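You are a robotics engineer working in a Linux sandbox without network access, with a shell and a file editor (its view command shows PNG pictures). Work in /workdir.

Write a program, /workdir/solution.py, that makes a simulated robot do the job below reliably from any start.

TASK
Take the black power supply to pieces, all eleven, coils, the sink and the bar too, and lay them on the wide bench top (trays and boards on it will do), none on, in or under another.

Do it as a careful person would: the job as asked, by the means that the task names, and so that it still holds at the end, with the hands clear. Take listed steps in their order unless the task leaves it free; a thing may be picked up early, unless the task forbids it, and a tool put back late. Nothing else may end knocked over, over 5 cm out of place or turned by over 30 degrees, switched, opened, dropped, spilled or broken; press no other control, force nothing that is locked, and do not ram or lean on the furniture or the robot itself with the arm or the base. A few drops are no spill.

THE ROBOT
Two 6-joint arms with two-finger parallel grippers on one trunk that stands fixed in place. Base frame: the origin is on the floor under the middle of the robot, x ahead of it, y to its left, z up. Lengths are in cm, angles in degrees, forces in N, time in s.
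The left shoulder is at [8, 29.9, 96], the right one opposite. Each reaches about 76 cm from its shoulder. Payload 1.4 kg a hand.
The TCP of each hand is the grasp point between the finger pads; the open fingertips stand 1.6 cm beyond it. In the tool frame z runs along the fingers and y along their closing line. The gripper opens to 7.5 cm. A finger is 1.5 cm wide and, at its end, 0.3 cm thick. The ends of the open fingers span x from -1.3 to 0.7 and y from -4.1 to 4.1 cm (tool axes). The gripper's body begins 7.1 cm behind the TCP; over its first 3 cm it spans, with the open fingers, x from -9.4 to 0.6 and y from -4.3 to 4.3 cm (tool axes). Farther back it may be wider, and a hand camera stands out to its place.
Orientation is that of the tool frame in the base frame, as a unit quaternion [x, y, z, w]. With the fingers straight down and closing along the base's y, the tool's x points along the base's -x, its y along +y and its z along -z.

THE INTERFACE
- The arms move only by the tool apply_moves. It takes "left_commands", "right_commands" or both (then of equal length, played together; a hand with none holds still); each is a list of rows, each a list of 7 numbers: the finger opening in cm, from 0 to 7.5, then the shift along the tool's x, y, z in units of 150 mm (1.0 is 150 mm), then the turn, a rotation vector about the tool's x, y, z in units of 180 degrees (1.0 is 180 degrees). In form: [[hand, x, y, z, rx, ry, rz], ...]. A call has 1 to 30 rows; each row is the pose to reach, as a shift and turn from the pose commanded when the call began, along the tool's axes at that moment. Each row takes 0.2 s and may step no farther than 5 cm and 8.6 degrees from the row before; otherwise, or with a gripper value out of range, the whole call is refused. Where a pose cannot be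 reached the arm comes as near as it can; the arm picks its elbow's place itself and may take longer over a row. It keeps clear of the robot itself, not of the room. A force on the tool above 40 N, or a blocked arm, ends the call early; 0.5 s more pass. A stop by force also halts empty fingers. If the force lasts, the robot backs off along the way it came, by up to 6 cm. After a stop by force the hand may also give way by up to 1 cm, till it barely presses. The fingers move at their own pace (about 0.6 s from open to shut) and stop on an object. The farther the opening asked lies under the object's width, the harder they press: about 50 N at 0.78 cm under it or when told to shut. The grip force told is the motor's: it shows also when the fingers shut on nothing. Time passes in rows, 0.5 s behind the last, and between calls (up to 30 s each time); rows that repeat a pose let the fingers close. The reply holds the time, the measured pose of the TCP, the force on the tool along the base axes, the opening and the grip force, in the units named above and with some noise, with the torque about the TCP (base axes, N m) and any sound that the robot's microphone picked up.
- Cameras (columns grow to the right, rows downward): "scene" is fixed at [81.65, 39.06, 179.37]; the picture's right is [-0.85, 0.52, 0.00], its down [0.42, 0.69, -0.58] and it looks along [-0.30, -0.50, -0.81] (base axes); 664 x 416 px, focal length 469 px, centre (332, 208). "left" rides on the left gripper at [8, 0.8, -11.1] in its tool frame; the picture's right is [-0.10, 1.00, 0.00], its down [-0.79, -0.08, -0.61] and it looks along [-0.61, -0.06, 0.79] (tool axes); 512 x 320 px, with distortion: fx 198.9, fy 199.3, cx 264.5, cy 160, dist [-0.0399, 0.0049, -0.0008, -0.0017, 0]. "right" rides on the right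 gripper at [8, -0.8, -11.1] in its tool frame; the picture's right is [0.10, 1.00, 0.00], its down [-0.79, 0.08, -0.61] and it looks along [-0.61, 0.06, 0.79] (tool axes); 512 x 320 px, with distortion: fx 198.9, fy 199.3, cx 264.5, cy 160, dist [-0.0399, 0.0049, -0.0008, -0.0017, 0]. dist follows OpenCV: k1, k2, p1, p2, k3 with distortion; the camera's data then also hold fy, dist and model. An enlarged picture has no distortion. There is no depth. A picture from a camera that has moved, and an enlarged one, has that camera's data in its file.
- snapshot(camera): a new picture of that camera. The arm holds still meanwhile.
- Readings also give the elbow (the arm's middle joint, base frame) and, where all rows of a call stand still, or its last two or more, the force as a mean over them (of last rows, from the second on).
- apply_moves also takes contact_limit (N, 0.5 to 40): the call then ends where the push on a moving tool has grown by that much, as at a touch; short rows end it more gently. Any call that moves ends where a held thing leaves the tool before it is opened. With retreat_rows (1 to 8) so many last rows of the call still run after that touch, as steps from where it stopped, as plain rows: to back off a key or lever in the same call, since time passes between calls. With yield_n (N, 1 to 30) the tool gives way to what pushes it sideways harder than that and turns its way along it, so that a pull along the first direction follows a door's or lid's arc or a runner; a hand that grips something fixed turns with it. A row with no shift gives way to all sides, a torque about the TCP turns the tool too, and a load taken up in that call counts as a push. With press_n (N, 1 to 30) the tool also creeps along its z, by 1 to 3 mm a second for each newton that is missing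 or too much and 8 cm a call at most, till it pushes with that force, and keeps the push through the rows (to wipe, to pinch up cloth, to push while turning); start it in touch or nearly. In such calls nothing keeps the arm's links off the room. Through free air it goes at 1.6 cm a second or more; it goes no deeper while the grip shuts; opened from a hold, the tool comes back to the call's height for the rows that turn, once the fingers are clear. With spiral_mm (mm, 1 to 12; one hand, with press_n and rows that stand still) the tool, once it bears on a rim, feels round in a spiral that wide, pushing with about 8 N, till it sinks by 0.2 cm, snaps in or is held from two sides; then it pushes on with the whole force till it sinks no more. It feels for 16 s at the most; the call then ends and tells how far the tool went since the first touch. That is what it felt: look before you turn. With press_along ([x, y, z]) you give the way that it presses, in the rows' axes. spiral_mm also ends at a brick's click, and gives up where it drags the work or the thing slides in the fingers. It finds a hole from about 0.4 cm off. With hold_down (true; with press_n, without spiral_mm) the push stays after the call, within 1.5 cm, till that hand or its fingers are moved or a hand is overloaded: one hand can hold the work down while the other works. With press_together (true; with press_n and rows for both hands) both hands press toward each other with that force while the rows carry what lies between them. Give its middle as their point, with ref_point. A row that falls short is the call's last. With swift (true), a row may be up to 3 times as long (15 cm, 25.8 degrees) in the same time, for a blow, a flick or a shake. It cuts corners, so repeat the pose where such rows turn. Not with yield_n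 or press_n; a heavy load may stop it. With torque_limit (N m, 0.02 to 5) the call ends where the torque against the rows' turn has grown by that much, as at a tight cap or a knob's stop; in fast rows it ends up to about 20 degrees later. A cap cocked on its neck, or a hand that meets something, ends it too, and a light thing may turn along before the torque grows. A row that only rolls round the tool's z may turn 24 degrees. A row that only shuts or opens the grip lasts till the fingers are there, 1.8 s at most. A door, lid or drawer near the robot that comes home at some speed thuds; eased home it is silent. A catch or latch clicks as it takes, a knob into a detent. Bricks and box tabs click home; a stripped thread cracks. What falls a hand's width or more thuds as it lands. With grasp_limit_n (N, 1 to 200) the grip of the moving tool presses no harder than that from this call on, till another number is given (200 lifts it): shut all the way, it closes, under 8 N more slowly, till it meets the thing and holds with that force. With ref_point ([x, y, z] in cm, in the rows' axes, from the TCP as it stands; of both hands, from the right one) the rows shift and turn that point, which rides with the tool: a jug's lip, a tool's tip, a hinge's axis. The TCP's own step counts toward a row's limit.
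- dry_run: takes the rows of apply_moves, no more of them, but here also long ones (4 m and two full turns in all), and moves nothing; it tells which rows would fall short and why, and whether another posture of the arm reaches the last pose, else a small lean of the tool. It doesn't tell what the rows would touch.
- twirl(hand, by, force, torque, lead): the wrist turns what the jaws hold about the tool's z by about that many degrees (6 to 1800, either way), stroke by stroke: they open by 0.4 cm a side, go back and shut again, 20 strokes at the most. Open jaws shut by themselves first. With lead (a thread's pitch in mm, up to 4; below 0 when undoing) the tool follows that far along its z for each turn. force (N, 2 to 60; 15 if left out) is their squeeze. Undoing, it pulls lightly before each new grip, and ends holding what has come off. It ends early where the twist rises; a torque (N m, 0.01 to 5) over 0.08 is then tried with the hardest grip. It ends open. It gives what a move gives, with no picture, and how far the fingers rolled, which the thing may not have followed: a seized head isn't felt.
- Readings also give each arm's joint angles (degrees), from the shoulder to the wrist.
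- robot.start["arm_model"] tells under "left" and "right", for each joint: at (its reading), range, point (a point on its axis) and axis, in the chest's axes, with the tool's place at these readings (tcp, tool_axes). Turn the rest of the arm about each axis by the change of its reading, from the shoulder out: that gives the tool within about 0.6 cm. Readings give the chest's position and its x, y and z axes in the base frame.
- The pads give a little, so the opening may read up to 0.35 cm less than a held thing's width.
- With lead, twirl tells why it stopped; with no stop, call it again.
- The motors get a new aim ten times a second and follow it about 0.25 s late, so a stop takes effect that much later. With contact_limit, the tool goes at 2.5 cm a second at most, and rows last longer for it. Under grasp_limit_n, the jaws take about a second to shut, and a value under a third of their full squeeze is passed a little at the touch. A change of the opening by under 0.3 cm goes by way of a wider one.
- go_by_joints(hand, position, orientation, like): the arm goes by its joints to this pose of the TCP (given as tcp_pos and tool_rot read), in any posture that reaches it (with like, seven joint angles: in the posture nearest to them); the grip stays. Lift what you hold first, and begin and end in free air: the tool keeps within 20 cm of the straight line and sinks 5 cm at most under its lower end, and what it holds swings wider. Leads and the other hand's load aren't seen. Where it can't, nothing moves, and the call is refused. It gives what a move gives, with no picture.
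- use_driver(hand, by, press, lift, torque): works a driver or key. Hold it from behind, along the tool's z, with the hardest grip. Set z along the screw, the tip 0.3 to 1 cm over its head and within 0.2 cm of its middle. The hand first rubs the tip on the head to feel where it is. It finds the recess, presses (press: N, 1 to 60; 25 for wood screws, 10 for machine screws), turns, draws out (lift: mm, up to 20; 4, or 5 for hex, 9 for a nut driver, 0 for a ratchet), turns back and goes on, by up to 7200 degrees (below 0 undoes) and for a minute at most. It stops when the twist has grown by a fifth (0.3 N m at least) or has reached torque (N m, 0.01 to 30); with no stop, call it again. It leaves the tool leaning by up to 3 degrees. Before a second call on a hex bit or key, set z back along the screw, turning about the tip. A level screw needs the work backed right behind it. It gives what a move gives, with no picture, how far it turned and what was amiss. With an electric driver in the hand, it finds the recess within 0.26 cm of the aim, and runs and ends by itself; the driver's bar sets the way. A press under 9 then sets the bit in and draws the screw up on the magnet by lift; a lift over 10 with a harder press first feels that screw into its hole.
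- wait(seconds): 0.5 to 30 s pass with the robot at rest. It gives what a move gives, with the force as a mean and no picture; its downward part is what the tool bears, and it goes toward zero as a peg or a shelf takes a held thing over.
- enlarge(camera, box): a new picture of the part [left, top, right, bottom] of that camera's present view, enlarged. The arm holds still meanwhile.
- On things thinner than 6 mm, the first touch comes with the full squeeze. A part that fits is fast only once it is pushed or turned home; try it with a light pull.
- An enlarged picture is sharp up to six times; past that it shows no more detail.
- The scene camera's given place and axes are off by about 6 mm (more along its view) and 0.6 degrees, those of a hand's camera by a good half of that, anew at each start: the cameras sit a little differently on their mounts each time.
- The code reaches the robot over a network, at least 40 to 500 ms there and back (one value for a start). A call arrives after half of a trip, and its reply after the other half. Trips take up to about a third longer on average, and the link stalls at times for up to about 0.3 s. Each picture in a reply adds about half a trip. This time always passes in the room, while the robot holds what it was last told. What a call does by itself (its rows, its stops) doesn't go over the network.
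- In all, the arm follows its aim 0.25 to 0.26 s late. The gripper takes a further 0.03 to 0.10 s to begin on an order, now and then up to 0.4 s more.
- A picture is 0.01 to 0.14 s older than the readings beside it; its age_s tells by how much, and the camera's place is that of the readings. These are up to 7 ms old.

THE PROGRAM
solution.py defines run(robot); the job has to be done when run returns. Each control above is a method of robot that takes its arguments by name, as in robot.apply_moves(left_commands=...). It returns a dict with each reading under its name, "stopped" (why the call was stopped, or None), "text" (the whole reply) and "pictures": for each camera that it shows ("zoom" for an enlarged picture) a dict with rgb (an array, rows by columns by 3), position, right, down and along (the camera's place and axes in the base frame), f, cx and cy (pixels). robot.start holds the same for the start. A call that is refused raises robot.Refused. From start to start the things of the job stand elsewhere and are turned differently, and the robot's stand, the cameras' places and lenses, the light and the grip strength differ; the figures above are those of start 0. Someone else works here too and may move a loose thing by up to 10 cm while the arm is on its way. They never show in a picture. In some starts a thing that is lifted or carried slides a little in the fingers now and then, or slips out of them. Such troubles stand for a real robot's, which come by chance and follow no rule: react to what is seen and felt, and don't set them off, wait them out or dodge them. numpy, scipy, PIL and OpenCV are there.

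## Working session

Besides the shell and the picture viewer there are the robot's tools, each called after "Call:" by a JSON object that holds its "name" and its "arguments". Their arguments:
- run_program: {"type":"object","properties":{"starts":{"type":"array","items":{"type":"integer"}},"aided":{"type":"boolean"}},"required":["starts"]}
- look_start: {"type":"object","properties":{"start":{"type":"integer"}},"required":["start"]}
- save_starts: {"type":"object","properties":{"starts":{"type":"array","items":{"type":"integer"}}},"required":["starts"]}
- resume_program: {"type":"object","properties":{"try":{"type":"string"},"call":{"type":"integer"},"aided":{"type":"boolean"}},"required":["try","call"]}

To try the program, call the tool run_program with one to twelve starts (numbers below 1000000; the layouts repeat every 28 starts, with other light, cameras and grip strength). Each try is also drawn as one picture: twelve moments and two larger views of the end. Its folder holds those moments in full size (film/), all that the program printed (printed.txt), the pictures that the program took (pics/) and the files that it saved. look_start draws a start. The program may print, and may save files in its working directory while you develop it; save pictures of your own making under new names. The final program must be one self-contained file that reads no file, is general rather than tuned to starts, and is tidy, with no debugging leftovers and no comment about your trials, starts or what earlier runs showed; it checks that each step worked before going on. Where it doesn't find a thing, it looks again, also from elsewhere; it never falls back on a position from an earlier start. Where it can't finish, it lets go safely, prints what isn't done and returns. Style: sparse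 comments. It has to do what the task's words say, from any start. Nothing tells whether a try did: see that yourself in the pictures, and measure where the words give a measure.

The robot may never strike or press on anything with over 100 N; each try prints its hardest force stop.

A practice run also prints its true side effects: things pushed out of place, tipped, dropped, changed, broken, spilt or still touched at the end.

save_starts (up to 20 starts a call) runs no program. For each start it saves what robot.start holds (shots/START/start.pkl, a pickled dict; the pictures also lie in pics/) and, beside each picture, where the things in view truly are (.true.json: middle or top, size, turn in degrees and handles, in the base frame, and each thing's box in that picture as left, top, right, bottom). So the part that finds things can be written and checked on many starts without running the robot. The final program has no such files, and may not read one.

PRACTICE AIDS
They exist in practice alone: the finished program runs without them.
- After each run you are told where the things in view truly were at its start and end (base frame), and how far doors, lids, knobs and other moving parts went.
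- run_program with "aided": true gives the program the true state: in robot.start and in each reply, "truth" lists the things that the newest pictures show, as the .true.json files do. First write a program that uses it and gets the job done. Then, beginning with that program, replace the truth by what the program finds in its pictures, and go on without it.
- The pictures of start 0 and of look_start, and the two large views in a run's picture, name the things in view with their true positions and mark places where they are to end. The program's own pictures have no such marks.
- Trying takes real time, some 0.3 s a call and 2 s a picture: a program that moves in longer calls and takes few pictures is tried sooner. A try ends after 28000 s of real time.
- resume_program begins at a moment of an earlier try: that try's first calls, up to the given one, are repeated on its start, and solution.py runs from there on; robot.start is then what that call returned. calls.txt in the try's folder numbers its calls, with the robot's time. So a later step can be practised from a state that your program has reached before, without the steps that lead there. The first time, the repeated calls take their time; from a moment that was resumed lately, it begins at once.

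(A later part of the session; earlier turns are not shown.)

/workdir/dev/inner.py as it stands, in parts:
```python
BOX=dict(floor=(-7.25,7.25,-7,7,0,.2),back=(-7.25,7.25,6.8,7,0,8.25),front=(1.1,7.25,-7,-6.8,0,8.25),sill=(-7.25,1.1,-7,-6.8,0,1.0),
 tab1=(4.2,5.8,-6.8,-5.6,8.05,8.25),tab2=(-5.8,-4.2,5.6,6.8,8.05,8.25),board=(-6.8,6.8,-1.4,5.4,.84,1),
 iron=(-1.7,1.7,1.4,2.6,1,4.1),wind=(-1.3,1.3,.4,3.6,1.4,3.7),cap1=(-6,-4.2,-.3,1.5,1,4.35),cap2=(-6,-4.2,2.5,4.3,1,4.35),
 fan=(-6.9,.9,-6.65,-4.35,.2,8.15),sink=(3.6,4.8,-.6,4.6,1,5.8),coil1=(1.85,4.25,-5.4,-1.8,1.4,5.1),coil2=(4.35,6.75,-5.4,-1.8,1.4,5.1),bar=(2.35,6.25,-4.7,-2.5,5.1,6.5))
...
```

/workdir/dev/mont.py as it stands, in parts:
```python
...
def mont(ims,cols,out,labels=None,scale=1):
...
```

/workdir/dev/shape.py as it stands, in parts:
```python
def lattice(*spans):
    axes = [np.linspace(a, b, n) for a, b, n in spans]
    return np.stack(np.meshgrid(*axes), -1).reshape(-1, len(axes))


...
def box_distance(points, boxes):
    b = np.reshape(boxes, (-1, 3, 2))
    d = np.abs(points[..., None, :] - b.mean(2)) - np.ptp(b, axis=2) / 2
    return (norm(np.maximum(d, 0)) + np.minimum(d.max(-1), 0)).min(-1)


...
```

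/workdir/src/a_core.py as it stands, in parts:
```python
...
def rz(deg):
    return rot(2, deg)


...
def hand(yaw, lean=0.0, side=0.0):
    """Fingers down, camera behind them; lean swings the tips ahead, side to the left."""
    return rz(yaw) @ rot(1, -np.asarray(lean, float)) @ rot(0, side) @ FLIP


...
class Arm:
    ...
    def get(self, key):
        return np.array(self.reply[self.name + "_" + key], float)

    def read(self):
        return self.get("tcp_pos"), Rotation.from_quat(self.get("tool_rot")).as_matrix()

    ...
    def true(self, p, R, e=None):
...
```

```bash
cd /workdir; for f in dev/shape.py dev/hooks.py dev/xlook.py dev/x2.py dev/xlib.py dev/x8.py dev/build.sh dev/show.py dev/util.py dev/mont.py; do echo "### $f"; cat $f; done
```

```text
### dev/shape.py


def lattice(*spans):
    axes = [np.linspace(a, b, n) for a, b, n in spans]
    return np.stack(np.meshgrid(*axes), -1).reshape(-1, len(axes))


def finger_points(opening):
    points = []
    for h in (0, 0.8, 1.6, 2.4, 3.3, 4.3, 5.5, 7, 8.7):
        back = np.interp(h, (0, 2.6, 4, 6.5), (-0.7, -3.6, -5.3, -9.4))
        thick = np.interp(h, (0, 2.8, 6.9), (0.3, 0.75, 2.1))
        for x in np.linspace(back, 0.6, 2 + int(-back / 1.6)):
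            points += [(x, s * (opening / 2 + t), 1.65 - h) for s in (-1, 1) for t in (0, thick)]
    return np.array(points)


BODY = np.vstack([lattice((-9.4, 0.6, 6), (-4.3, 4.3, 5), (-10.1, -7.1, 2)),
                  lattice((-9.4, -1.6, 4), (-2.8, 2.8, 3), (-16, -12, 3)),
                  lattice((1, 5, 3), (0, 0, 1), (-12, -12, 1)),
                  lattice((6.8, 10.3, 2), (-2.1, 2.1, 3), (-13.8, -10, 2))])


def hand_points(p, R, opening):
    return p[..., None, :] + np.vstack([finger_points(opening), BODY]) @ tr(R)


def box_distance(points, boxes):
    b = np.reshape(boxes, (-1, 3, 2))
    d = np.abs(points[..., None, :] - b.mean(2)) - np.ptp(b, axis=2) / 2
    return (norm(np.maximum(d, 0)) + np.minimum(d.max(-1), 0)).min(-1)


def links(q, sign):
    """Points along the arm from its elbow to its wrist."""
    a = np.radians(np.stack([q[..., 1], q[..., 1] + q[..., 2] - ELBOW_BEND, q[..., 1:4].sum(-1)], -1))
    shares = np.array([(1, 0, 0), (1, 0.25, 0), (1, 0.5, 0), (1, 0.75, 0), (1, 1, 0), (1, 1, 0.5), (1, 1, 1)])
    reach = (shares * [UPPER_ARM, FOREARM, WRIST_LINK]).T
    out = rz(-sign * q[..., 0])[..., None, :, 0]
    return out * (2 + np.sin(a) @ reach)[..., None] + UP * (np.cos(a) @ reach)[..., None] + [6, 30 * sign, 96]


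def outfit(arm, p, R, opening):
    """Points of hand and forearm, and their radii."""
    points = hand_points(p, R, opening)
    bones = links(inverse(p, R, arm.sign)[0], arm.sign)
    return np.concatenate([points, bones], -2), np.r_[np.zeros(points.shape[-2]), np.full(7, 4.5)]


def gap(a, b):
    from scipy.spatial.distance import cdist
    return (cdist(a[0], b[0]) - a[1][:, None] - b[1]).min()
### dev/hooks.py


# ---- development hooks ----
import pickle, os
np.set_printoptions(precision=2, suppress=True, linewidth=200)
LOG = [];DATA=[]
def state(a, tag=''):
    p, R = a.pose(); cp, cR = a.cmd; rp, rR = a.read()
    Rs, ts = a.belief.supply
    print(tag, a.name[0], 't', a.reply['time'], 'p', p, 'loc', Rs.T @ (p - ts), 'lag', rp - cp, to_rv(rR @ cR.T), 'F', a.get('ft_force'), 'T', a.get('wrist_torque'), 'w', a.width, a.get('grip_force'))
def keep(a, pic, tag):
    LOG.append(dict(side=a.name, tag=tag, pic=pic, x=a.belief.x.copy(), P=a.belief.P.copy(), tip=a.tip_seen.copy(), cam=a.camera_pose(pic), tool=a.tool_in(pic), opening=a.width))
def dump():
    pickle.dump(LOG, open('log.pkl', 'wb'));pickle.dump(DATA, open('data.pkl', 'wb'))
def find(r, name):
    return [t for t in r['truth'] if t['name'] == name]
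def restore(robot, run_name, idx=-1):
    d=pickle.load(open('/workdir/runs/%s/log.pkl'%run_name,'rb'))
    B=Filter();B.x=d[idx]['x'].copy();B.P=d[idx]['P'].copy()
    L=Arm(robot,'left',B);Rr=Arm(robot,'right',B)
    for e in d:
        {'left':L,'right':Rr}[e['side']].tip_seen=e['tip']
    return B,L,Rr

class Spy:
    """Prints whatever a reply says beyond the readings."""
    def __init__(self, robot):
        self.r=robot;self.start=robot.start;self.Refused=robot.Refused;self.n=0;self.truth={}
        self.note(robot.start)
    def note(self,r):
        got={}
        for t in r.get('truth',[]): got.setdefault(t['name'],[]).append(t)
        self.truth.update(got)
    def __getattr__(self, k):
        f=getattr(self.r,k)
        def g(**kw):
            self.n+=1
            r=f(**kw);self.note(r)
            if k not in('enlarge','snapshot'):
                for l in r['text'].split('\n'):
                    if l and not l.startswith(('left_', 'right_', 'time', 'chest', 'left joints', 'right joints','stops so far')): print('   >>#%d'%self.n, l)
            return r
        return g
def filler():
    print(' '*2100)
NAMES={'black supply chassis':'ch','supply circuit board':'bo','comb heat sink':'si','dusty supply fan':'fan','leaved steel core':'core','taped choke coil':'coil','leaved steel bar':'bar'}
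def TT(robot,names=NAMES):
    print('      ',' '.join('%s %s %d %d;'%(NAMES.get(n,n),','.join('%.1f'%v for v in t['centre']),t['yaw'],t['tilt']) for n in names for t in robot.truth.get(n,[])))
def brief(a,tag=''):
    p, R = a.pose(); cp, cR = a.cmd; rp, rR = a.read()
    Rs, ts = a.belief.supply
    DATA.append((a.sign,a.cmd,a.read(),a.get('joint angles'),a.get('ft_force'),a.get('wrist_torque'),tag))
    f=lambda v,n=1:','.join('%.*f'%(n,x) for x in v)
    print(tag,a.name[0],'#%d'%a.robot.n,'loc',f(Rs.T@(p-ts),2),'lag',f(Rs.T@(rp-cp)),'|',f(Rs.T@to_rv(rR@cR.T)),'F',f(Rs.T@a.get('ft_force')),'T',f(Rs.T@a.get('wrist_torque'),2),'w',a.width)
### dev/xlook.py
def look(a, coarse=False):
    B=a.belief;Rs,ts=B.supply
    pic=a.photo(HOOD_CORNERS@Rs.T+ts,25 if coarse else 10).pic
    cam,J=B.predict(a,pic);g=brightness(pic)
    sc,c1=match_hood(cam,g,5,(-8,-4,0,4,8)) if coarse else (1,cam)
    seen,ok,info=fit_edges(c1,g,HOOD_EDGES,np.diag([2,2,2,5,5,5.])**2)
    noise=np.linalg.inv(info+1e-3*np.eye(6))
    print('look',round(sc,2),ok.sum(),'surprise',round(B.surprise(a,seen,noise),1),seen.c-cam.c,to_rv(seen.R.T@cam.R))
    B.update(a,seen,noise);keep(a,pic,'hood')
### dev/x2.py
def T(a,n): return [(t['centre'],t['yaw'],t['tilt']) for t in find(a.reply,n)]
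def run(robot):
    B=Filter();h=find(robot.start,'black supply hood')[0];bx,by=find(robot.start,'wide bench top')[0]['top'][:2]
    B.x[42:]=[*h['centre'][:2],h['yaw']];c=np.array(h['centre'])
    L=Arm(robot,'left',B);Rr=Arm(robot,'right',B)
    var={-91:(20,0,1.0,20),-88:(12,1,1.0,200),-77:(20,1,0.7,200),-94:(16,0,0,20),-53:(16,1,1.4,30)}[round(h['yaw'])]
    if abs(c[0]-34.6)<.2: var=(8,0,0,200)
    print('variant',var)
    turn,_,pull,force=var
    try:
        for a,y in ((Rr,-40),(L,48)):
            a.move([([bx-21,y,92],hand(0,0))],step=4)
            pic=a.enlarge([160,80,384,220]);t=measure_tips(a,pic);keep(a,pic,'tips')
            print('tips',a.name,None if t is None else a.cam_axes.T@t+a.cam_at)
            if t is not None: a.tip_seen=t
        for d,R in (([0,0,98],hand(-20,5)),([-4,6,95],hand(-60,5)),([2,-4,94],hand(20,5))):
            L.move([(np.r_[c[:2],0]+d,R)],step=4);look(L,True)
        for k in (0,1):
            Rs,ts=B.supply;s=Rs@SCREWS[k]+ts
            az=np.degrees(np.arctan2(s[1]-30,s[0]-6));R=hand(az)
            L.move([(s+[0,0,14],R)],opening=3.0);look(L,True)
            Rs,ts=B.supply;s=Rs@SCREWS[k]+ts+[0,0,10.3]
            ys=az+np.arange(-130,131,10.);ys=ys[L.margin(np.tile(s,(len(ys),1)),hand(ys))>6];print('range',ys[0],ys[-1])
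            L.move([(s+[0,0,2.5],hand(ys[0]))],turn=20,swift=True)
            L.move([(s,hand(ys[0]))],step=1);state(L,'down')
            tot=0;free=False
            while True:
                z=np.array([0,0,min(tot,1200)/360*.08])
                L.settle(s+z,hand(ys[0]),.15,2);state(L,'set')
                L.grip(0,grasp_limit_n=force)
                yy=np.linspace(ys[0],ys[-1],int((ys[-1]-ys[0])/turn)+2)[1:]
                L.move([(s+z,hand(y)) for y in yy],turn=25,swift=True);tot+=ys[-1]-ys[0];state(L,'turned %d'%tot)
                print('    truth',T(L,'brass hood screw'),T(L,'black supply hood'))
                if pull:
                    z0=L.pose()[0][2];L.shift([0,0,pull],step=.5);state(L,'pull');print('    rise',L.pose()[0][2]-z0,T(L,'brass hood screw'),T(L,'black supply hood'))
                    me=[t for t in T(L,'brass hood screw') if norm(np.array(t[0][:2])-s[:2])<3]
                    if me and me[0][0][2]>85.45 and T(L,'black supply hood')[0][0][2]<81.5: free=True
                    else: L.shift([0,0,-pull],step=.5)
                if free or tot>(1900 if pull else 1700): break
                L.grip(3.2);print('    open',T(L,'brass hood screw'))
                L.move([(s+z,hand(y)) for y in np.linspace(ys[-1],ys[0],int((ys[-1]-ys[0])/22)+2)[1:]],turn=25,swift=True)
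            L.shift([0,0,3],step=.7);state(L,'lifted');keep(L,L.photo([L.pose()[0]+[0,0,-1]],30).pic,'lifted')
            p=np.array([bx-14+5*k,by+58,90]);L.move([(p*[0,0,1]+s*[1,1,0],hand(az))],turn=16,swift=True);L.move([(p,hand(0))],step=4);L.move([(p*[1,1,0]+[0,0,78.6],hand(0))],step=2);state(L,'put')
            L.grip(3);L.move([(p,hand(0))],step=4);keep(L,L.photo([p*[1,1,0]+[0,0,77]],10).pic,'put');
            L.move([(np.r_[c[:2],0]+[2,0,93],hand(-30,0))],step=4);look(L,True)
        Rs,ts=B.supply;yaw=B.x[44];R=hand(yaw);s=ts+[0,0,10.4]
        L.move([(s+[0,0,4],R)],opening=3);look(L);Rs,ts=B.supply;s=ts+[0,0,10.4]
        L.move([(s,R)],step=1);L.settle(s,R,.15,2);L.grip(0,grasp_limit_n=200);state(L,'handle');keep(L,L.photo([s],40).pic,'handle')
        L.shift([0,0,3],step=.5,hold=3);state(L,'up3');print(T(L,'black supply hood'),T(L,'black supply chassis'))
        L.shift([0,0,7],step=1,hold=3);state(L,'up10');print(T(L,'black supply hood'),T(L,'black supply chassis'))
        p=np.array([bx-12,by+45,96.]);L.move([(p,hand(-90))]);L.move([(p-[0,0,9.6],hand(-90))],step=1.5);state(L,'hood down');L.grip(4);L.move([(p,hand(-90))]);print(T(L,'black supply hood'))
        Rs,ts=B.supply
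        box=np.array([(x,y,z) for x in(-7.3,7.3) for y in(-7,7) for z in(0,8.3)])@Rs.T+ts
        for d,R in (([3,0,96],hand(-20,0)),([0,-3,92],hand(-90,-5)),([3,3,90],hand(40,-10)),([-3,0,90],hand(-20,5)),([6,0,91],hand(0,-15))):
            p=np.r_[ts[:2],0]+d
            if L.margin(p,R)<2: print('skip');continue
            L.move([(p,R)],opening=7.5,step=4);keep(L,L.photo(box,4).pic,'in')
            for x in(-3.5,3.5): keep(L,L.photo(np.array([(x+i,2+j,z) for i in(-3,3) for j in(-3,3) for z in(1,6)])@Rs.T+ts,0).pic,'inz')
        print(robot.enlarge(camera='left',box=[0,0,512,320])['truth'])
    finally: dump()
### dev/xlib.py
def hold(a,at,dyaw,opening,z=88,names=None,other=None):
    Rs,ts=a.belief.supply;R=hand(a.belief.x[44]+dyaw);p=Rs@at+ts
    if names:
        o=outfit(a,p,R,opening);c=box_distance((o[0][:-7]-ts)@Rs,[BOX[n] for n in names]).min();g=gap(o,outfit(other,*other.pose(),0))
        print('clear %.2f gap %.1f margin %.0f'%(c,g,a.margin(p,R)))
        if c<.1 or g<1: raise Trouble('no room')
    a.move([(a.aim()[0]*[1,1,0]+[0,0,z],a.aim()[1]),(p*[1,1,0]+[0,0,z],R)],opening=opening,step=4,turn=16,swift=True)
    a.move([(p+[0,0,3],R)],step=2);a.settle(p+[0,0,3],R,.1,2)
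    if a.move([(p,R)],step=1,hold=2,contact_limit=10): raise Trouble('hit')
    a.settle(p,R,.1,2)
    a.grip(0,grasp_limit_n=200);brief(a,'shut')
    return a.aim()
def pull(a,n=16):
    z0=a.pose()[0][2]
    for i in range(n):
        a.shift([0,0,.4],step=.2,hold=2);brief(a,'pull')
        if 'heard' in a.reply['text'] or a.pose()[0][2]>z0+2.5 or a.width<.3: break
    TT(a.robot)
def press(h,at,az,lean,roll,force):
    Rs,ts=h.belief.supply;R=hand(az,lean)@rz(roll);p=Rs@at+ts-R@[0,0,1.65]
    back=p+rz(az)@[-6,0,3]
    h.move([(back+[0,0,5],R),(back,R),(p+[0,0,1.2],R)],opening=0,step=2.5);h.settle(p+[0,0,1.2],R,.15,3);brief(h,'over')
    h.move([(p-[0,0,.3],R)],step=.5,hold=2);brief(h,'touch')
    q=h.pose()[0]
    for f in (force/3,force*2/3,force):
        h.move([braced(q-[0,0,.5],R,h.sign,np.array([0,0,-f]))],step=.7,hold=2);brief(h,'press')
    TT(h.robot)
    return p,R,back
def unpress(h,p,R,back):
    h.move([(p+[0,0,1.2],R),(back,R),(back+[0,0,5],R)],step=1.5)
def put(a,to,z,opening):
    R=a.aim()[1];q=np.array([*to,z])
    if a.move([(a.aim()[0]*[1,1,0]+[0,0,92],R),(q*[1,1,0]+[0,0,91],R)],step=3): TT(a.robot);return
    a.move([(q,R)],step=1.5,hold=3)
    a.grip(opening,2);a.shift([0,0,6],step=1.5);TT(a.robot)
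def over(a,names):
    Rs,ts=a.belief.supply
    a.move([(a.aim()[0]*[1,1,0]+[0,0,90],a.aim()[1]),(ts+[2,0,16],hand(-30*a.sign,0))],opening=7.5,step=4);look_in(a,names)
### dev/x8.py
def search(h,at,o,names):
    Rs,ts=h.belief.supply;res=[]
    for az in range(-15,136,15):
          for lean in (35,45,55,62):
            for roll in(-110,-90,-60,-30,0,30,60,90,110):
                Rh=hand(az,lean)@rz(roll);tip=Rs@at+ts+[0,0,.3];ph=tip-Rh@[0,0,1.65]
                if inverse(ph,Rh,-1)[1]<8: continue
                oh=outfit(h,ph,Rh,0)
                if (oh[0][16:,2]-oh[1][16:]).min()<76.8: continue
                c=box_distance((oh[0][24:-7]-ts)@Rs,[BOX[n] for n in names]).min()
                if c<.6: continue
                res.append((round(float(gap(o,oh)),1),az,lean,roll,round(float(c),1)))
    res.sort(reverse=True);print(at,res[:4]);return res[0]
def run(robot):
    robot=Spy(robot);robot.start=robot.wait(seconds=0.5)
    B,L,Rr=restore(robot,'015_start26',6)
    for a,b in zip((L,Rr),restore(robot,'008_start26')[1:]): a.tip_seen=b.tip_seen
    Rr.cmd=[d for d in pickle.load(open('/workdir/runs/015_start26/data.pkl','rb')) if d[0]<0][-1][1];Rr.opening=0
    try:
        names=[n for n in BOX if n not in('fan','bar')];TT(robot)
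        print('SINK');hold(L,[4.2,1.6,6.2],90,2.4,92,names,Rr);pull(L);put(L,[46,33],81.2,2.6);names.remove('sink')
        B.loosen_supply(.3,1);over(L,names)
        print('COILS');hold(L,[4.3,-3.6,5.0],90,5.9,92,names,Rr);pull(L);Rs,ts=B.supply
        L.move([(Rs@[4.3,-3.5,7]+ts,L.aim()[1]),(Rs@[4.3,-3.4,9.3]+ts,L.aim()[1]),(Rs@[4.3,-2.9,10.3]+ts,L.aim()[1])],step=.6);brief(L);TT(robot)
        put(L,[46,40],79.6,6);keep(L,L.photo([L.pose()[0]+[0,0,-8]],60).pic,'coils')
        names.remove('coil1');names.remove('coil2');BOX['core']=(2.35,6.25,-4.7,-2.5,.2,5.3);names.append('core')
        B.loosen_supply(.3,1);over(L,names)
        print('CORE');hold(L,[4.3,-3.6,5.2],90,5.0,92,names,Rr);pull(L);put(L,[46,47],81,5);names.remove('core');keep(L,L.photo([L.pose()[0]+[0,0,-8]],60).pic,'core')
        p,R=Rr.pose();R=hand(90,55)@rz(90);Rr.move([(p+[0,0,.5],R),(p+[0,-6,4],R),(p+[0,-12,10],R)],step=1.5)
        B.loosen_supply(.3,1);over(L,names)
        Rs,ts=B.supply;best=[]
        for dy,op in((90,4.6),(0,4.4)):
            o=outfit(L,Rs@[0,2,4.2]+ts,hand(B.x[44]+dy),op)
            print('own',box_distance((o[0][:-7]-ts)@Rs,[BOX[n] for n in names]).min())
            for at in([1.5,-3,.2],[-1,-3,.2],[4.3,-3.6,.2]): best.append((search(Rr,at,o,names),at,dy,op))
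        (g,az,lean,roll,c),at,dy,op=max(best);print(max(best))
        L.move([([30,30,96],hand(0,0))],step=4)
        R=hand(az,lean)@rz(roll);Rr.move([(Rs@at+ts+rz(az)@[-9,0,14],R)],step=3)
        press(Rr,at,az,lean,roll,18)
        print('BOARD');hold(L,[0,2,4.2],dy,op,92,names,Rr);pull(L);keep(L,L.photo([L.pose()[0]+[0,0,-2]],100).pic,'board')
    finally: dump()
    filler()
### dev/build.sh
#!/bin/bash
# usage: build.sh file...  (appended after the sources)
cd /workdir; cat src/a_core.py src/b_vision.py dev/hooks.py "$@" > solution.py; python3 -c "import solution"
### dev/show.py
import sys;sys.path.insert(0,'/workdir/dev')
from mont import *
import pickle
# show.py run cols scale tags|slice
d=pickle.load(open(f'/workdir/runs/{sys.argv[1]}/log.pkl','rb'))
d=list(enumerate(d));cols=int(sys.argv[2]);sc=float(sys.argv[3])
for a in sys.argv[4:]:
    if ':' in a: d=eval(f'd[{a}]')
    elif a[0].isdigit(): d=[e for e in d if e[0] in eval(f'[{a}]')]
    else: d=[e for e in d if e[1]['tag'].startswith(tuple(a.split(',')))]
mont([e['pic']['rgb'][...,::-1].copy() for i,e in d],cols,'/workdir/viz/a.png',[f"{i} {e['tag']}" for i,e in d],sc)
### dev/util.py
import cv2,numpy as np
def grid(im,x0,y0,step,al=.3):
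    o=im.copy();im=im.copy()
    h,w=im.shape[:2]
    for v in range(int(np.ceil(x0)),int(x0+w*step)+1):
        u=int(round((v-x0)/step));cv2.line(im,(u,0),(u,h),(0,255,0) if v%5 else (0,0,255),1)
    for v in range(int(np.ceil(y0)),int(y0+h*step)+1):
        u=int(round((v-y0)/step));cv2.line(im,(0,u),(w,u),(0,255,0) if v%5 else (0,0,255),1)
    im=cv2.addWeighted(o,1-al,im,al,0)
    for v in range(int(np.ceil(x0)),int(x0+w*step)+1): cv2.putText(im,str(v),(int((v-x0)/step)+2,h-4),0,.4,(255,255,0))
    for v in range(int(np.ceil(y0)),int(y0+h*step)+1): cv2.putText(im,str(v),(2,int((v-y0)/step)-2),0,.4,(255,255,0))
    return im
def gam(rgb,g=.7): return np.clip((rgb[...,::-1]/255.)**g*255,0,255).astype(np.uint8)
### dev/mont.py
import sys,cv2,numpy as np
def mont(ims,cols,out,labels=None,scale=1):
    ims=[cv2.imread(i) if isinstance(i,str) else i for i in ims]
    if scale!=1: ims=[cv2.resize(i,None,fx=scale,fy=scale,interpolation=cv2.INTER_CUBIC if scale>1 else cv2.INTER_AREA) for i in ims]
    h=max(i.shape[0] for i in ims);w=max(i.shape[1] for i in ims)
    rows=(len(ims)+cols-1)//cols
    M=np.zeros((rows*h,cols*w,3),np.uint8)
    for k,i in enumerate(ims):
        y,x=k//cols*h,k%cols*w
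        M[y:y+i.shape[0],x:x+i.shape[1]]=i
        if labels: cv2.putText(M,str(labels[k]),(x+4,y+16),0,0.55,(0,255,255),2)
    cv2.imwrite(out,M)
if __name__=='__main__':
    out=sys.argv[1];cols=int(sys.argv[2]);sc=float(sys.argv[3]);fs=sys.argv[4:]
    mont(fs,cols,out,[f.split('/')[-1] for f in fs],sc)
```

```bash
cd /workdir; ls shots/0 shots/0/pics; python3 -c "
import json
d=json.load(open('shots/0/pics/'+sorted(__import__('os').listdir('shots/0/pics'))[-1]))
print(type(d)); print(json.dumps(d)[:6000])"
```

```text
shots/0:
pics
start.pkl

shots/0/pics:
000_left.json
000_left.png
000_left.true.json
000_right.json
000_right.png
000_right.true.json
000_scene.json
000_scene.png
000_scene.true.json
<class 'dict'>
{"time_s": 0.0, "things": [{"name": "wide bench top", "top": [55.0, -7.0, 76.0], "size": [124.0, 38.0], "yaw": -90.0}, {"name": "black supply chassis", "centre": [49.2, 18.3, 80.1], "size": [14.5, 14.0, 8.3], "yaw": -46.0, "tilt": 0, "foot_top_z": [76.0, 84.3], "box": [367, 364, 441, 394]}, {"name": "supply circuit board", "centre": [50.6, 19.7, 78.7], "size": [13.6, 6.8, 3.8], "yaw": -46.0, "tilt": 0, "foot_top_z": [76.8, 80.6], "box": [374, 368, 433, 384]}, {"name": "dusty supply fan", "centre": [43.1, 16.6, 80.2], "size": [8.0, 2.5, 8.0], "yaw": -46.0, "tilt": 0, "foot_top_z": [76.2, 84.2]}, {"name": "black supply hood", "centre": [49.2, 18.3, 81.4], "size": [15.0, 14.0, 10.3], "yaw": -46.0, "tilt": 0, "foot_top_z": [76.3, 86.6], "box": [366, 301, 451, 393]}, {"name": "brass hood screw", "centre": [50.1, 26.2, 84.9], "size": [1.3, 1.3, 2.2], "yaw": -46.0, "tilt": 0, "foot_top_z": [83.8, 86.0], "box": [428, 370, 435, 379]}, {"name": "brass hood screw", "centre": [48.2, 10.4, 84.9], "size": [1.3, 1.3, 2.2], "yaw": -46.0, "tilt": 0, "foot_top_z": [83.8, 86.0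], "box": [390, 302, 396, 309]}, {"name": "dust brush", "centre": [65.0, 28.0, 76.8], "size": [22.0, 5.1, 1.7], "yaw": -86.0, "tilt": 0, "foot_top_z": [76.0, 77.7], "handles": [[64.6, 34.4, 76.8]], "box": [330, 379, 374, 416]}, {"name": "thumb screw", "centre": [69.2, 10.0, 84.9], "size": [1.2, 1.2, 1.8], "yaw": -90.0, "tilt": 0, "foot_top_z": [84.0, 85.8], "box": [304, 350, 310, 358]}]}
```

```bash
cd /workdir; cat > dev/lay.py <<'E'
import json,numpy as np
def things(s):
    out={}
    for c in('scene','left','right'):
        for t in json.load(open(f'/workdir/shots/{s}/pics/000_{c}.true.json'))['things']:
            l=out.setdefault(t['name'],[])
            if not any(u.get('centre',u.get('top'))==t.get('centre',t.get('top')) for u in l): l.append(t)
    return out
if __name__=='__main__':
  import pickle
  for s in range(40):
    T=things(s);b=T.get('wide bench top',[{'top':[0,0,0],'yaw':0}])[0];h=T.get('black supply hood',[{'centre':[0,0,0],'yaw':0}])[0]
    st=pickle.load(open(f'/workdir/shots/{s}/start.pkl','rb'))
    print(s,b['top'],b['yaw'],h['centre'][:2],h['yaw'],'rel %.1f %.1f'%(h['centre'][0]-b['top'][0],h['centre'][1]-b['top'][1]),'cam',np.round(st['pictures']['scene']['position']),st['left_tcp_pos'],st['right_tcp_pos'],st['chest position'])
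E
python3 dev/lay.py
```

```text
0 [55.0, -7.0, 76.0] -90.0 [49.2, 18.3] -46.0 rel -5.8 25.3 cam [ 82.  39. 179.] [33.21, 28.66, 99.31] [26.5, -6.76, 99.33] [0.01, -0.01, 96.01]
1 [45.0, -7.0, 76.0] -90.0 [43.9, 5.4] -91.0 rel -1.1 12.4 cam [ 42.  43. 165.] [28.62, 17.02, 99.43] [31.43, -11.46, 99.34] [-0.01, 0.01, 96.0]
2 [50.0, -2.0, 76.0] -90.0 [45.1, 5.7] -43.0 rel -4.9 7.7 cam [ 85.  16. 182.] [31.23, 11.77, 99.38] [30.61, -13.5, 99.35] [0.0, -0.01, 96.0]
3 [0, 0, 0] 0 [44.4, -4.1] -34.0 rel 44.4 -4.1 cam [ 72.  16. 180.] [26.05, 8.39, 99.37] [29.37, -15.96, 99.35] [0.01, 0.01, 95.98]
4 [45.0, -12.0, 76.0] -90.0 [34.6, 15.9] -77.0 rel -10.4 27.9 cam [-22.  11. 194.] [33.22, 30.06, 99.29] [26.82, -5.24, 99.34] [0.02, -0.01, 95.99]
5 [50.0, -12.0, 76.0] -90.0 [40.2, 12.9] -94.0 rel -9.8 24.9 cam [ 82.  20. 189.] [31.71, 23.56, 99.33] [26.93, -3.73, 99.34] [-0.01, -0.0, 95.99]
6 [50.0, -7.0, 76.0] -90.0 [47.5, 5.8] -73.0 rel -2.5 12.8 cam [ 64.  33. 173.] [29.59, 15.07, 99.35] [30.23, -14.69, 99.51] [-0.01, -0.01, 96.01]
7 [45.0, 3.0, 76.0] -90.0 [40.8, 10.0] -77.0 rel -4.2 7.0 cam [  84. -118.  176.] [29.76, 15.27, 99.31] [26.35, -6.86, 99.39] [0.01, 0.0, 95.99]
8 [60.0, -2.0, 76.0] -90.0 [50.9, 13.9] -40.0 rel -9.1 15.9 cam [ 83.  56. 208.] [27.33, 19.5, 102.26] [26.39, -7.25, 99.31] [0.0, -0.01, 95.99]
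9 [60.0, -2.0, 76.0] -90.0 [52.4, 22.4] -116.0 rel -7.6 24.4 cam [-54.  15. 138.] [30.5, 25.1, 99.31] [27.22, -1.18, 99.3] [-0.0, 0.01, 96.0]
10 [0, 0, 0] 0 [39.7, 1.1] -64.0 rel 39.7 1.1 cam [ -26. -162.  170.] [30.27, 13.98, 99.33] [30.7, -12.92, 99.32] [-0.0, 0.02, 96.0]
11 [50.0, -2.0, 76.0] -90.0 [44.5, 23.5] -94.0 rel -5.5 25.5 cam [  61. -137.  176.] [27.15, 28.77, 102.43] [27.19, -1.26, 99.33] [0.01, -0.0, 95.99]
12 [55.0, -2.0, 76.0] -90.0 [49.9, 18.1] -29.0 rel -5.1 20.1 cam [  90. -142.  160.] [32.89, 21.89, 99.33] [26.75, -5.19, 99.3] [-0.01, -0.03, 96.01]
13 [55.0, -2.0, 76.0] -90.0 [46.1, 5.3] -69.0 rel -8.9 7.3 cam [ 91.   6. 186.] [30.59, 13.17, 99.35] [29.62, -15.3, 99.34] [0.0, 0.0, 95.99]
14 [55.0, -7.0, 76.0] -90.0 [46.4, -1.6] -89.0 rel -8.6 5.4 cam [ 67.  35. 165.] [25.03, 10.71, 102.18] [29.8, -14.96, 99.28] [0.01, -0.0, 96.0]
15 [60.0, -7.0, 76.0] -90.0 [48.3, -0.8] -83.0 rel -11.7 6.2 cam [  -7. -174.  183.] [27.55, 44.11, 99.22] [28.91, -16.73, 102.57] [0.0, 0.0, 96.02]
16 [50.0, -12.0, 76.0] -90.0 [42.8, -2.7] -26.0 rel -7.2 9.3 cam [ 77.  12. 181.] [26.93, 5.02, 99.38] [33.21, -21.37, 99.34] [0.01, -0.0, 96.0]
17 [60.0, -7.0, 76.0] -90.0 [49.5, 3.4] -95.0 rel -10.5 10.4 cam [ 73.  18. 189.] [29.59, 15.35, 99.33] [30.3, -13.74, 99.33] [0.01, -0.02, 95.99]
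18 [65.0, 3.0, 76.0] -90.0 [53.8, 22.9] -72.0 rel -11.2 19.9 cam [103.  25. 188.] [31.66, 23.5, 99.33] [27.07, -2.62, 99.34] [0.0, 0.01, 96.0]
19 [50.0, -2.0, 76.0] -90.0 [44.3, 13.4] -129.0 rel -5.7 15.4 cam [ 79.  21. 187.] [27.01, 19.7, 103.36] [26.69, -5.94, 99.34] [-0.0, -0.01, 95.98]
20 [60.0, -12.0, 76.0] -90.0 [50.1, 8.0] -88.0 rel -9.9 20.0 cam [ -5.   2. 189.] [29.9, 14.73, 102.53] [29.97, -14.49, 99.33] [-0.0, -0.02, 96.01]
21 [60.0, -7.0, 76.0] -90.0 [56.0, 15.0] -103.0 rel -4.0 22.0 cam [ 29.  54. 158.] [29.57, 15.7, 99.36] [26.5, -6.22, 99.38] [-0.01, 0.01, 96.0]
22 [65.0, -12.0, 76.0] -90.0 [52.6, 10.7] -100.0 rel -12.4 22.7 cam [ 76.  22. 194.] [33.17, 21.74, 99.34] [26.46, -6.96, 99.34] [0.0, 0.0, 96.02]
23 [50.0, -7.0, 76.0] -90.0 [39.4, 6.5] -53.0 rel -10.6 13.5 cam [ 74.  32. 174.] [31.4, 11.5, 99.35] [30.73, -12.89, 99.3] [0.01, -0.01, 95.99]
24 [55.0, -17.0, 76.0] -90.0 [47.7, -1.2] -110.0 rel -7.3 15.8 cam [ 29.  67. 181.] [26.4, 6.8, 99.38] [29.72, -15.0, 99.3] [0.02, 0.0, 96.01]
25 [60.0, -17.0, 76.0] -90.0 [54.0, 8.0] -100.0 rel -6.0 25.0 cam [ 96.  16. 185.] [31.27, 11.78, 99.34] [29.92, -14.33, 99.31] [-0.01, -0.01, 95.99]
26 [45.0, -7.0, 76.0] -90.0 [37.7, 15.7] -88.0 rel -7.3 22.7 cam [-34.  15. 174.] [33.05, 21.7, 99.28] [26.66, -5.44, 99.33] [-0.0, -0.0, 96.01]
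27 [50.0, -2.0, 76.0] -90.0 [37.9, 10.2] -91.0 rel -12.1 12.2 cam [-36.  18. 166.] [32.6, 22.23, 99.32] [26.6, -6.43, 99.31] [0.01, -0.01, 96.0]
28 [55.0, -7.0, 76.0] -90.0 [49.2, 18.3] -46.0 rel -5.8 25.3 cam [  30. -133.  186.] [29.73, 26.1, 99.34] [26.76, -4.94, 99.33] [-0.01, 0.0, 95.99]
29 [45.0, -7.0, 76.0] -90.0 [43.9, 5.4] -91.0 rel -1.1 12.4 cam [ 81.  16. 179.] [30.45, 13.02, 99.32] [31.16, -12.1, 99.34] [-0.01, -0.01, 96.0]
30 [0, 0, 0] 0 [45.1, 5.7] -43.0 rel 45.1 5.7 cam [ 40.  25. 183.] [25.26, 10.3, 101.57] [30.86, -12.89, 99.35] [-0.0, -0.01, 95.99]
31 [0, 0, 0] 0 [44.4, -4.1] -34.0 rel 44.4 -4.1 cam [ 67.  24. 175.] [25.97, 8.72, 99.34] [29.64, -15.2, 99.33] [0.02, -0.01, 96.0]
32 [45.0, -12.0, 76.0] -90.0 [34.6, 15.9] -77.0 rel -10.4 27.9 cam [  80. -154.  158.] [32.05, 23.08, 101.41] [27.2, -1.5, 99.34] [-0.01, 0.0, 96.01]
33 [50.0, -12.0, 76.0] -90.0 [40.2, 12.9] -94.0 rel -9.8 24.9 cam [ 77.  29. 182.] [29.26, 15.9, 99.32] [26.59, -6.33, 99.34] [-0.0, -0.0, 96.01]
34 [50.0, -7.0, 76.0] -90.0 [47.5, 5.8] -73.0 rel -2.5 12.8 cam [ 71.  33. 172.] [30.79, 12.76, 99.38] [31.19, -11.98, 99.34] [-0.01, -0.01, 96.0]
35 [45.0, 3.0, 76.0] -90.0 [40.8, 10.0] -77.0 rel -4.2 7.0 cam [  52. -144.  160.] [29.52, 15.73, 99.32] [26.74, -5.18, 99.38] [0.01, -0.01, 95.99]
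36 [60.0, -2.0, 76.0] -90.0 [50.9, 13.9] -40.0 rel -9.1 15.9 cam [ -31. -159.  170.] [23.63, 14.37, 103.26] [26.62, -6.25, 99.3] [-0.01, 0.02, 96.01]
37 [60.0, -2.0, 76.0] -90.0 [52.4, 22.4] -116.0 rel -7.6 24.4 cam [ 20.  58. 164.] [27.85, 28.02, 99.33] [27.06, -2.97, 99.3] [-0.02, -0.01, 96.0]
38 [50.0, 3.0, 76.0] -90.0 [39.7, 1.1] -64.0 rel -10.3 -1.9 cam [  51. -138.  169.] [26.09, 8.17, 99.35] [31.32, -11.4, 99.33] [-0.01, -0.01, 96.01]
39 [50.0, -2.0, 76.0] -90.0 [44.5, 23.5] -94.0 rel -5.5 25.5 cam [-12.   7. 196.] [28.75, 31.8, 99.29] [27.2, -0.55, 99.31] [-0.0, -0.01, 95.99]
```

View /workdir/start0/pics/000_scene.png

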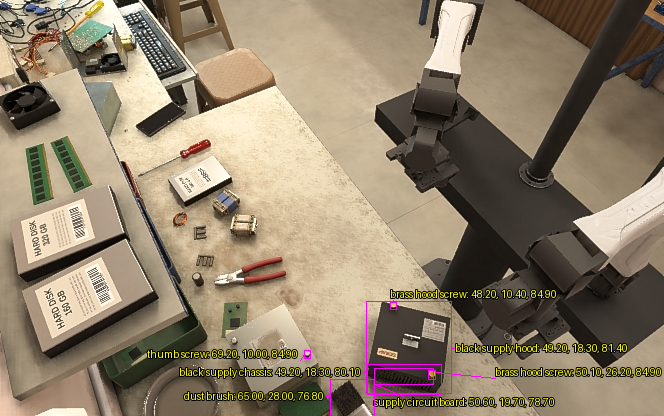

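```bash
cd /workdir; cat src/a_core.py src/b_vision.py > dev/base.py; cat > dev/v1.py <<'E'
import sys;sys.path.insert(0,'/workdir/dev')
from base import *;from mont import mont;import pickle
ims=[]
for s in (4,7,18,22,9,15):
    st=pickle.load(open(f'/workdir/shots/{s}/start.pkl','rb'))
    for c in('left','right'):
        ims.append(st['pictures'][c]['rgb'][...,::-1].copy())
mont(ims,3,'/workdir/viz/a.png',None,1)
print(st['pictures']['left'].keys())
E
python3 dev/v1.py
```

```text
dict_keys(['position', 'right', 'down', 'along', 'f', 'cx', 'cy', 'fy', 'dist', 'model', 'age_s', 'rgb'])
```

View /workdir/viz/a.png

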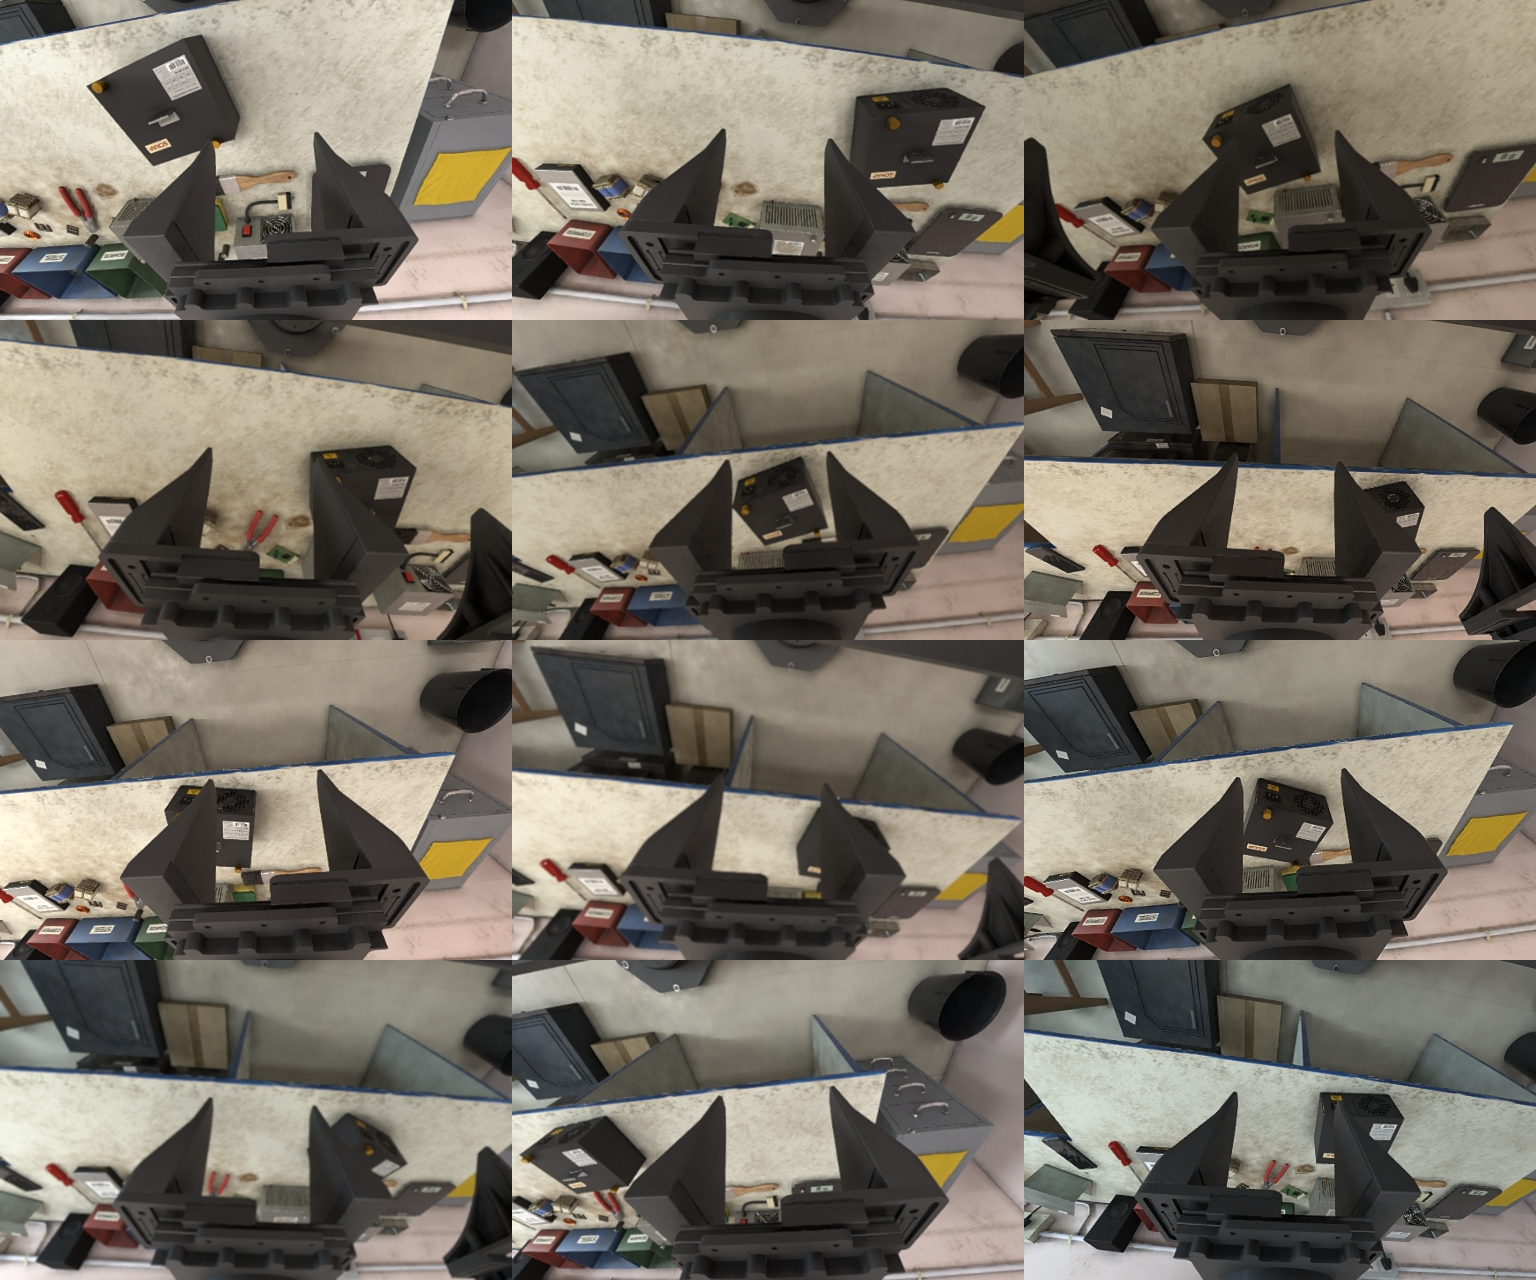

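```bash
cd /workdir; cat > dev/g1.py <<'E'
import sys;sys.path.insert(0,'/workdir/dev')
from base import *
exec(open('/workdir/dev/shape.py').read());exec(open('/workdir/dev/inner.py').read())
np.set_printoptions(precision=1,suppress=True,linewidth=200)
from scipy.spatial.distance import cdist
def fpts(opening):
    P=[]
    for h in np.arange(0,8.8,.2):
        back=np.interp(h,(0,5,6.5),(-.7,-4.9,-9.4));th=np.interp(h,(0,2.8,6.9),(.3,.75,2.1))
        for x in np.linspace(back,.6,2+int(-back/.3)):
            P+=[(x,s*(opening/2+t),1.65-h) for s in(-1,1) for t in(0,th/2,th)]
    return np.array(P)
B2=np.vstack([lattice((-9.4,.6,15),(-4.3,4.3,13),(-10.1,-7.1,4)),lattice((-9.4,-1.6,8),(-2.8,2.8,6),(-16,-10,6)),lattice((1,6,6),(-1,1,2),(-12,-12,1)),lattice((6.8,10.3,5),(-2.1,2.1,5),(-13.8,-10,5))])
def H(tip,R,op): return np.array(tip)-R@[0,0,1.65]+np.vstack([fpts(op),B2])@R.T
BOX['core']=(2.35,6.25,-4.7,-2.5,.2,5.3)
ch=['floor','back','front','sill','tab1','tab2'];bo=['board','iron','wind','cap1','cap2']
G=dict(fan=((-3,-5.5,6.3),0,4.0,ch+bo+['fan','sink','bar','coil1','coil2']),bar=((4.3,-3.4,5.6),90,5.2,ch+bo+['sink','bar','coil1','coil2']),sink=((4.2,1.9,4.5),90,2.4,ch+bo+['sink','coil1','coil2']),
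 coils=((4.3,-3.3,3.3),90,5.9,ch+bo+['coil1','coil2']),core=((4.3,-3.4,3.5),90,5.0,ch+bo+['core']),board=((.2,2,2.4),0,4.6,ch+bo))
if __name__=='__main__':
  for daz in (165,177,190):
    Rh=hand(daz,55)@rz(90);h=H((5.8,2,1.2),Rh,0)
    print('holder',daz,'cam',(np.array((5.8,2,1.2))+Rh@[8,0,-12.6]),'clear %.2f'%box_distance(h[h[:,2]>1.8],[BOX[n] for n in G['bar'][3]]).min(),'low',h[-len(B2):,2].min())
    for n,(tip,dy,op,names) in G.items():
        if n=='board':continue
        out=[]
        for lean in (0,10,20,30):
            P=H(tip,hand(dy,lean),op)
            c=min(box_distance(P+[0,0,z],[BOX[k] for k in names]).min() for z in np.arange(0,6,.5))
            out.append('%d: %.2f %.1f'%(lean,c,cdist(P[::3],h[::3]).min()))
        print('  ',n,out)
  tip,dy,op,names=G['board']
  for at in((4.3,-3.6,.4),(3.5,-3.2,.4),(2.5,-3.2,.4),(3.5,-4,.4)):
   for daz in(150,163,177,190):
    for roll in(90,-90):
     Rh=hand(daz,55)@rz(roll);h=H(at,Rh,0);c=box_distance(h[h[:,2]>1],[BOX[n] for n in names]).min()
     if c<.3: continue
     free=max(z for z in np.arange(0,5,.25) if z==0 or box_distance(h-[0,0,z],[BOX[n] for n in bo]).min()>0 and all(box_distance(h-[0,0,y],[BOX[n] for n in bo]).min()>.1 for y in np.arange(0,z,.25)))
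     print(at,daz,roll,'clear %.2f'%c,'lift',free,['%.1f'%cdist(H(tip,hand(0,l),op)[::3],h[::3]).min() for l in(0,15,25)])
  print([ '%.2f'%min(box_distance(H(tip,hand(0,l),op)+[0,0,z],[BOX[k] for k in names]).min() for z in np.arange(0,6,.5)) for l in(0,10,20,30)])
E
python3 dev/g1.py
```

```text
holder 165 cam [13.7 -8.4  8.4] clear 0.83 low 2.6964400276289893
   fan ['0: 0.85 6.3', '10: 0.85 8.2', '20: 0.85 10.1', '30: 0.85 10.9']
   bar ['0: 0.52 3.7', '10: 0.42 4.0', '20: 0.33 4.5', '30: 0.25 4.5']
   sink ['0: 0.60 2.8', '10: 0.60 2.7', '20: 0.60 2.7', '30: 0.60 2.6']
   coils ['0: 0.50 2.8', '10: 0.50 3.1', '20: 0.50 3.4', '30: -0.02 3.6']
   core ['0: 0.55 3.2', '10: 0.55 3.5', '20: 0.55 3.8', '30: -0.02 3.8']
holder 177 cam [15.7 -6.5  8.4] clear 0.83 low 2.6964400276289893
   fan ['0: 0.85 7.4', '10: 0.85 9.1', '20: 0.85 10.8', '30: 0.85 11.0']
   bar ['0: 0.52 3.8', '10: 0.42 4.4', '20: 0.33 5.1', '30: 0.25 5.2']
   sink ['0: 0.60 2.9', '10: 0.60 2.8', '20: 0.60 2.7', '30: 0.60 2.7']
   coils ['0: 0.50 3.1', '10: 0.50 3.3', '20: 0.50 3.8', '30: -0.02 4.1']
   core ['0: 0.55 3.3', '10: 0.55 3.8', '20: 0.55 4.3', '30: -0.02 4.4']
holder 190 cam [17.4 -4.1  8.4] clear 0.54 low 2.6964400276289893
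   fan ['0: 0.85 8.0', '10: 0.85 9.9', '20: 0.85 11.0', '30: 0.85 11.1']
   bar ['0: 0.52 3.7', '10: 0.42 4.5', '20: 0.33 5.5', '30: 0.25 5.7']
   sink ['0: 0.60 2.9', '10: 0.60 2.9', '20: 0.60 2.8', '30: 0.60 2.7']
   coils ['0: 0.50 2.7', '10: 0.50 3.2', '20: 0.50 3.9', '30: -0.02 4.6']
   core ['0: 0.55 2.8', '10: 0.55 3.6', '20: 0.55 4.4', '30: -0.02 4.8']
(4.3, -3.6, 0.4) 150 90 clear 0.70 lift 4.75 ['1.8', '4.2', '5.2']
(4.3, -3.6, 0.4) 163 90 clear 0.52 lift 1.25 ['0.7', '3.5', '5.1']
(3.5, -3.2, 0.4) 150 90 clear 0.64 lift 1.75 ['1.0', '3.5', '4.4']
(3.5, -4, 0.4) 163 90 clear 0.65 lift 1.75 ['0.2', '2.9', '4.8']
['0.70', '0.65', '0.52', '0.29']
```

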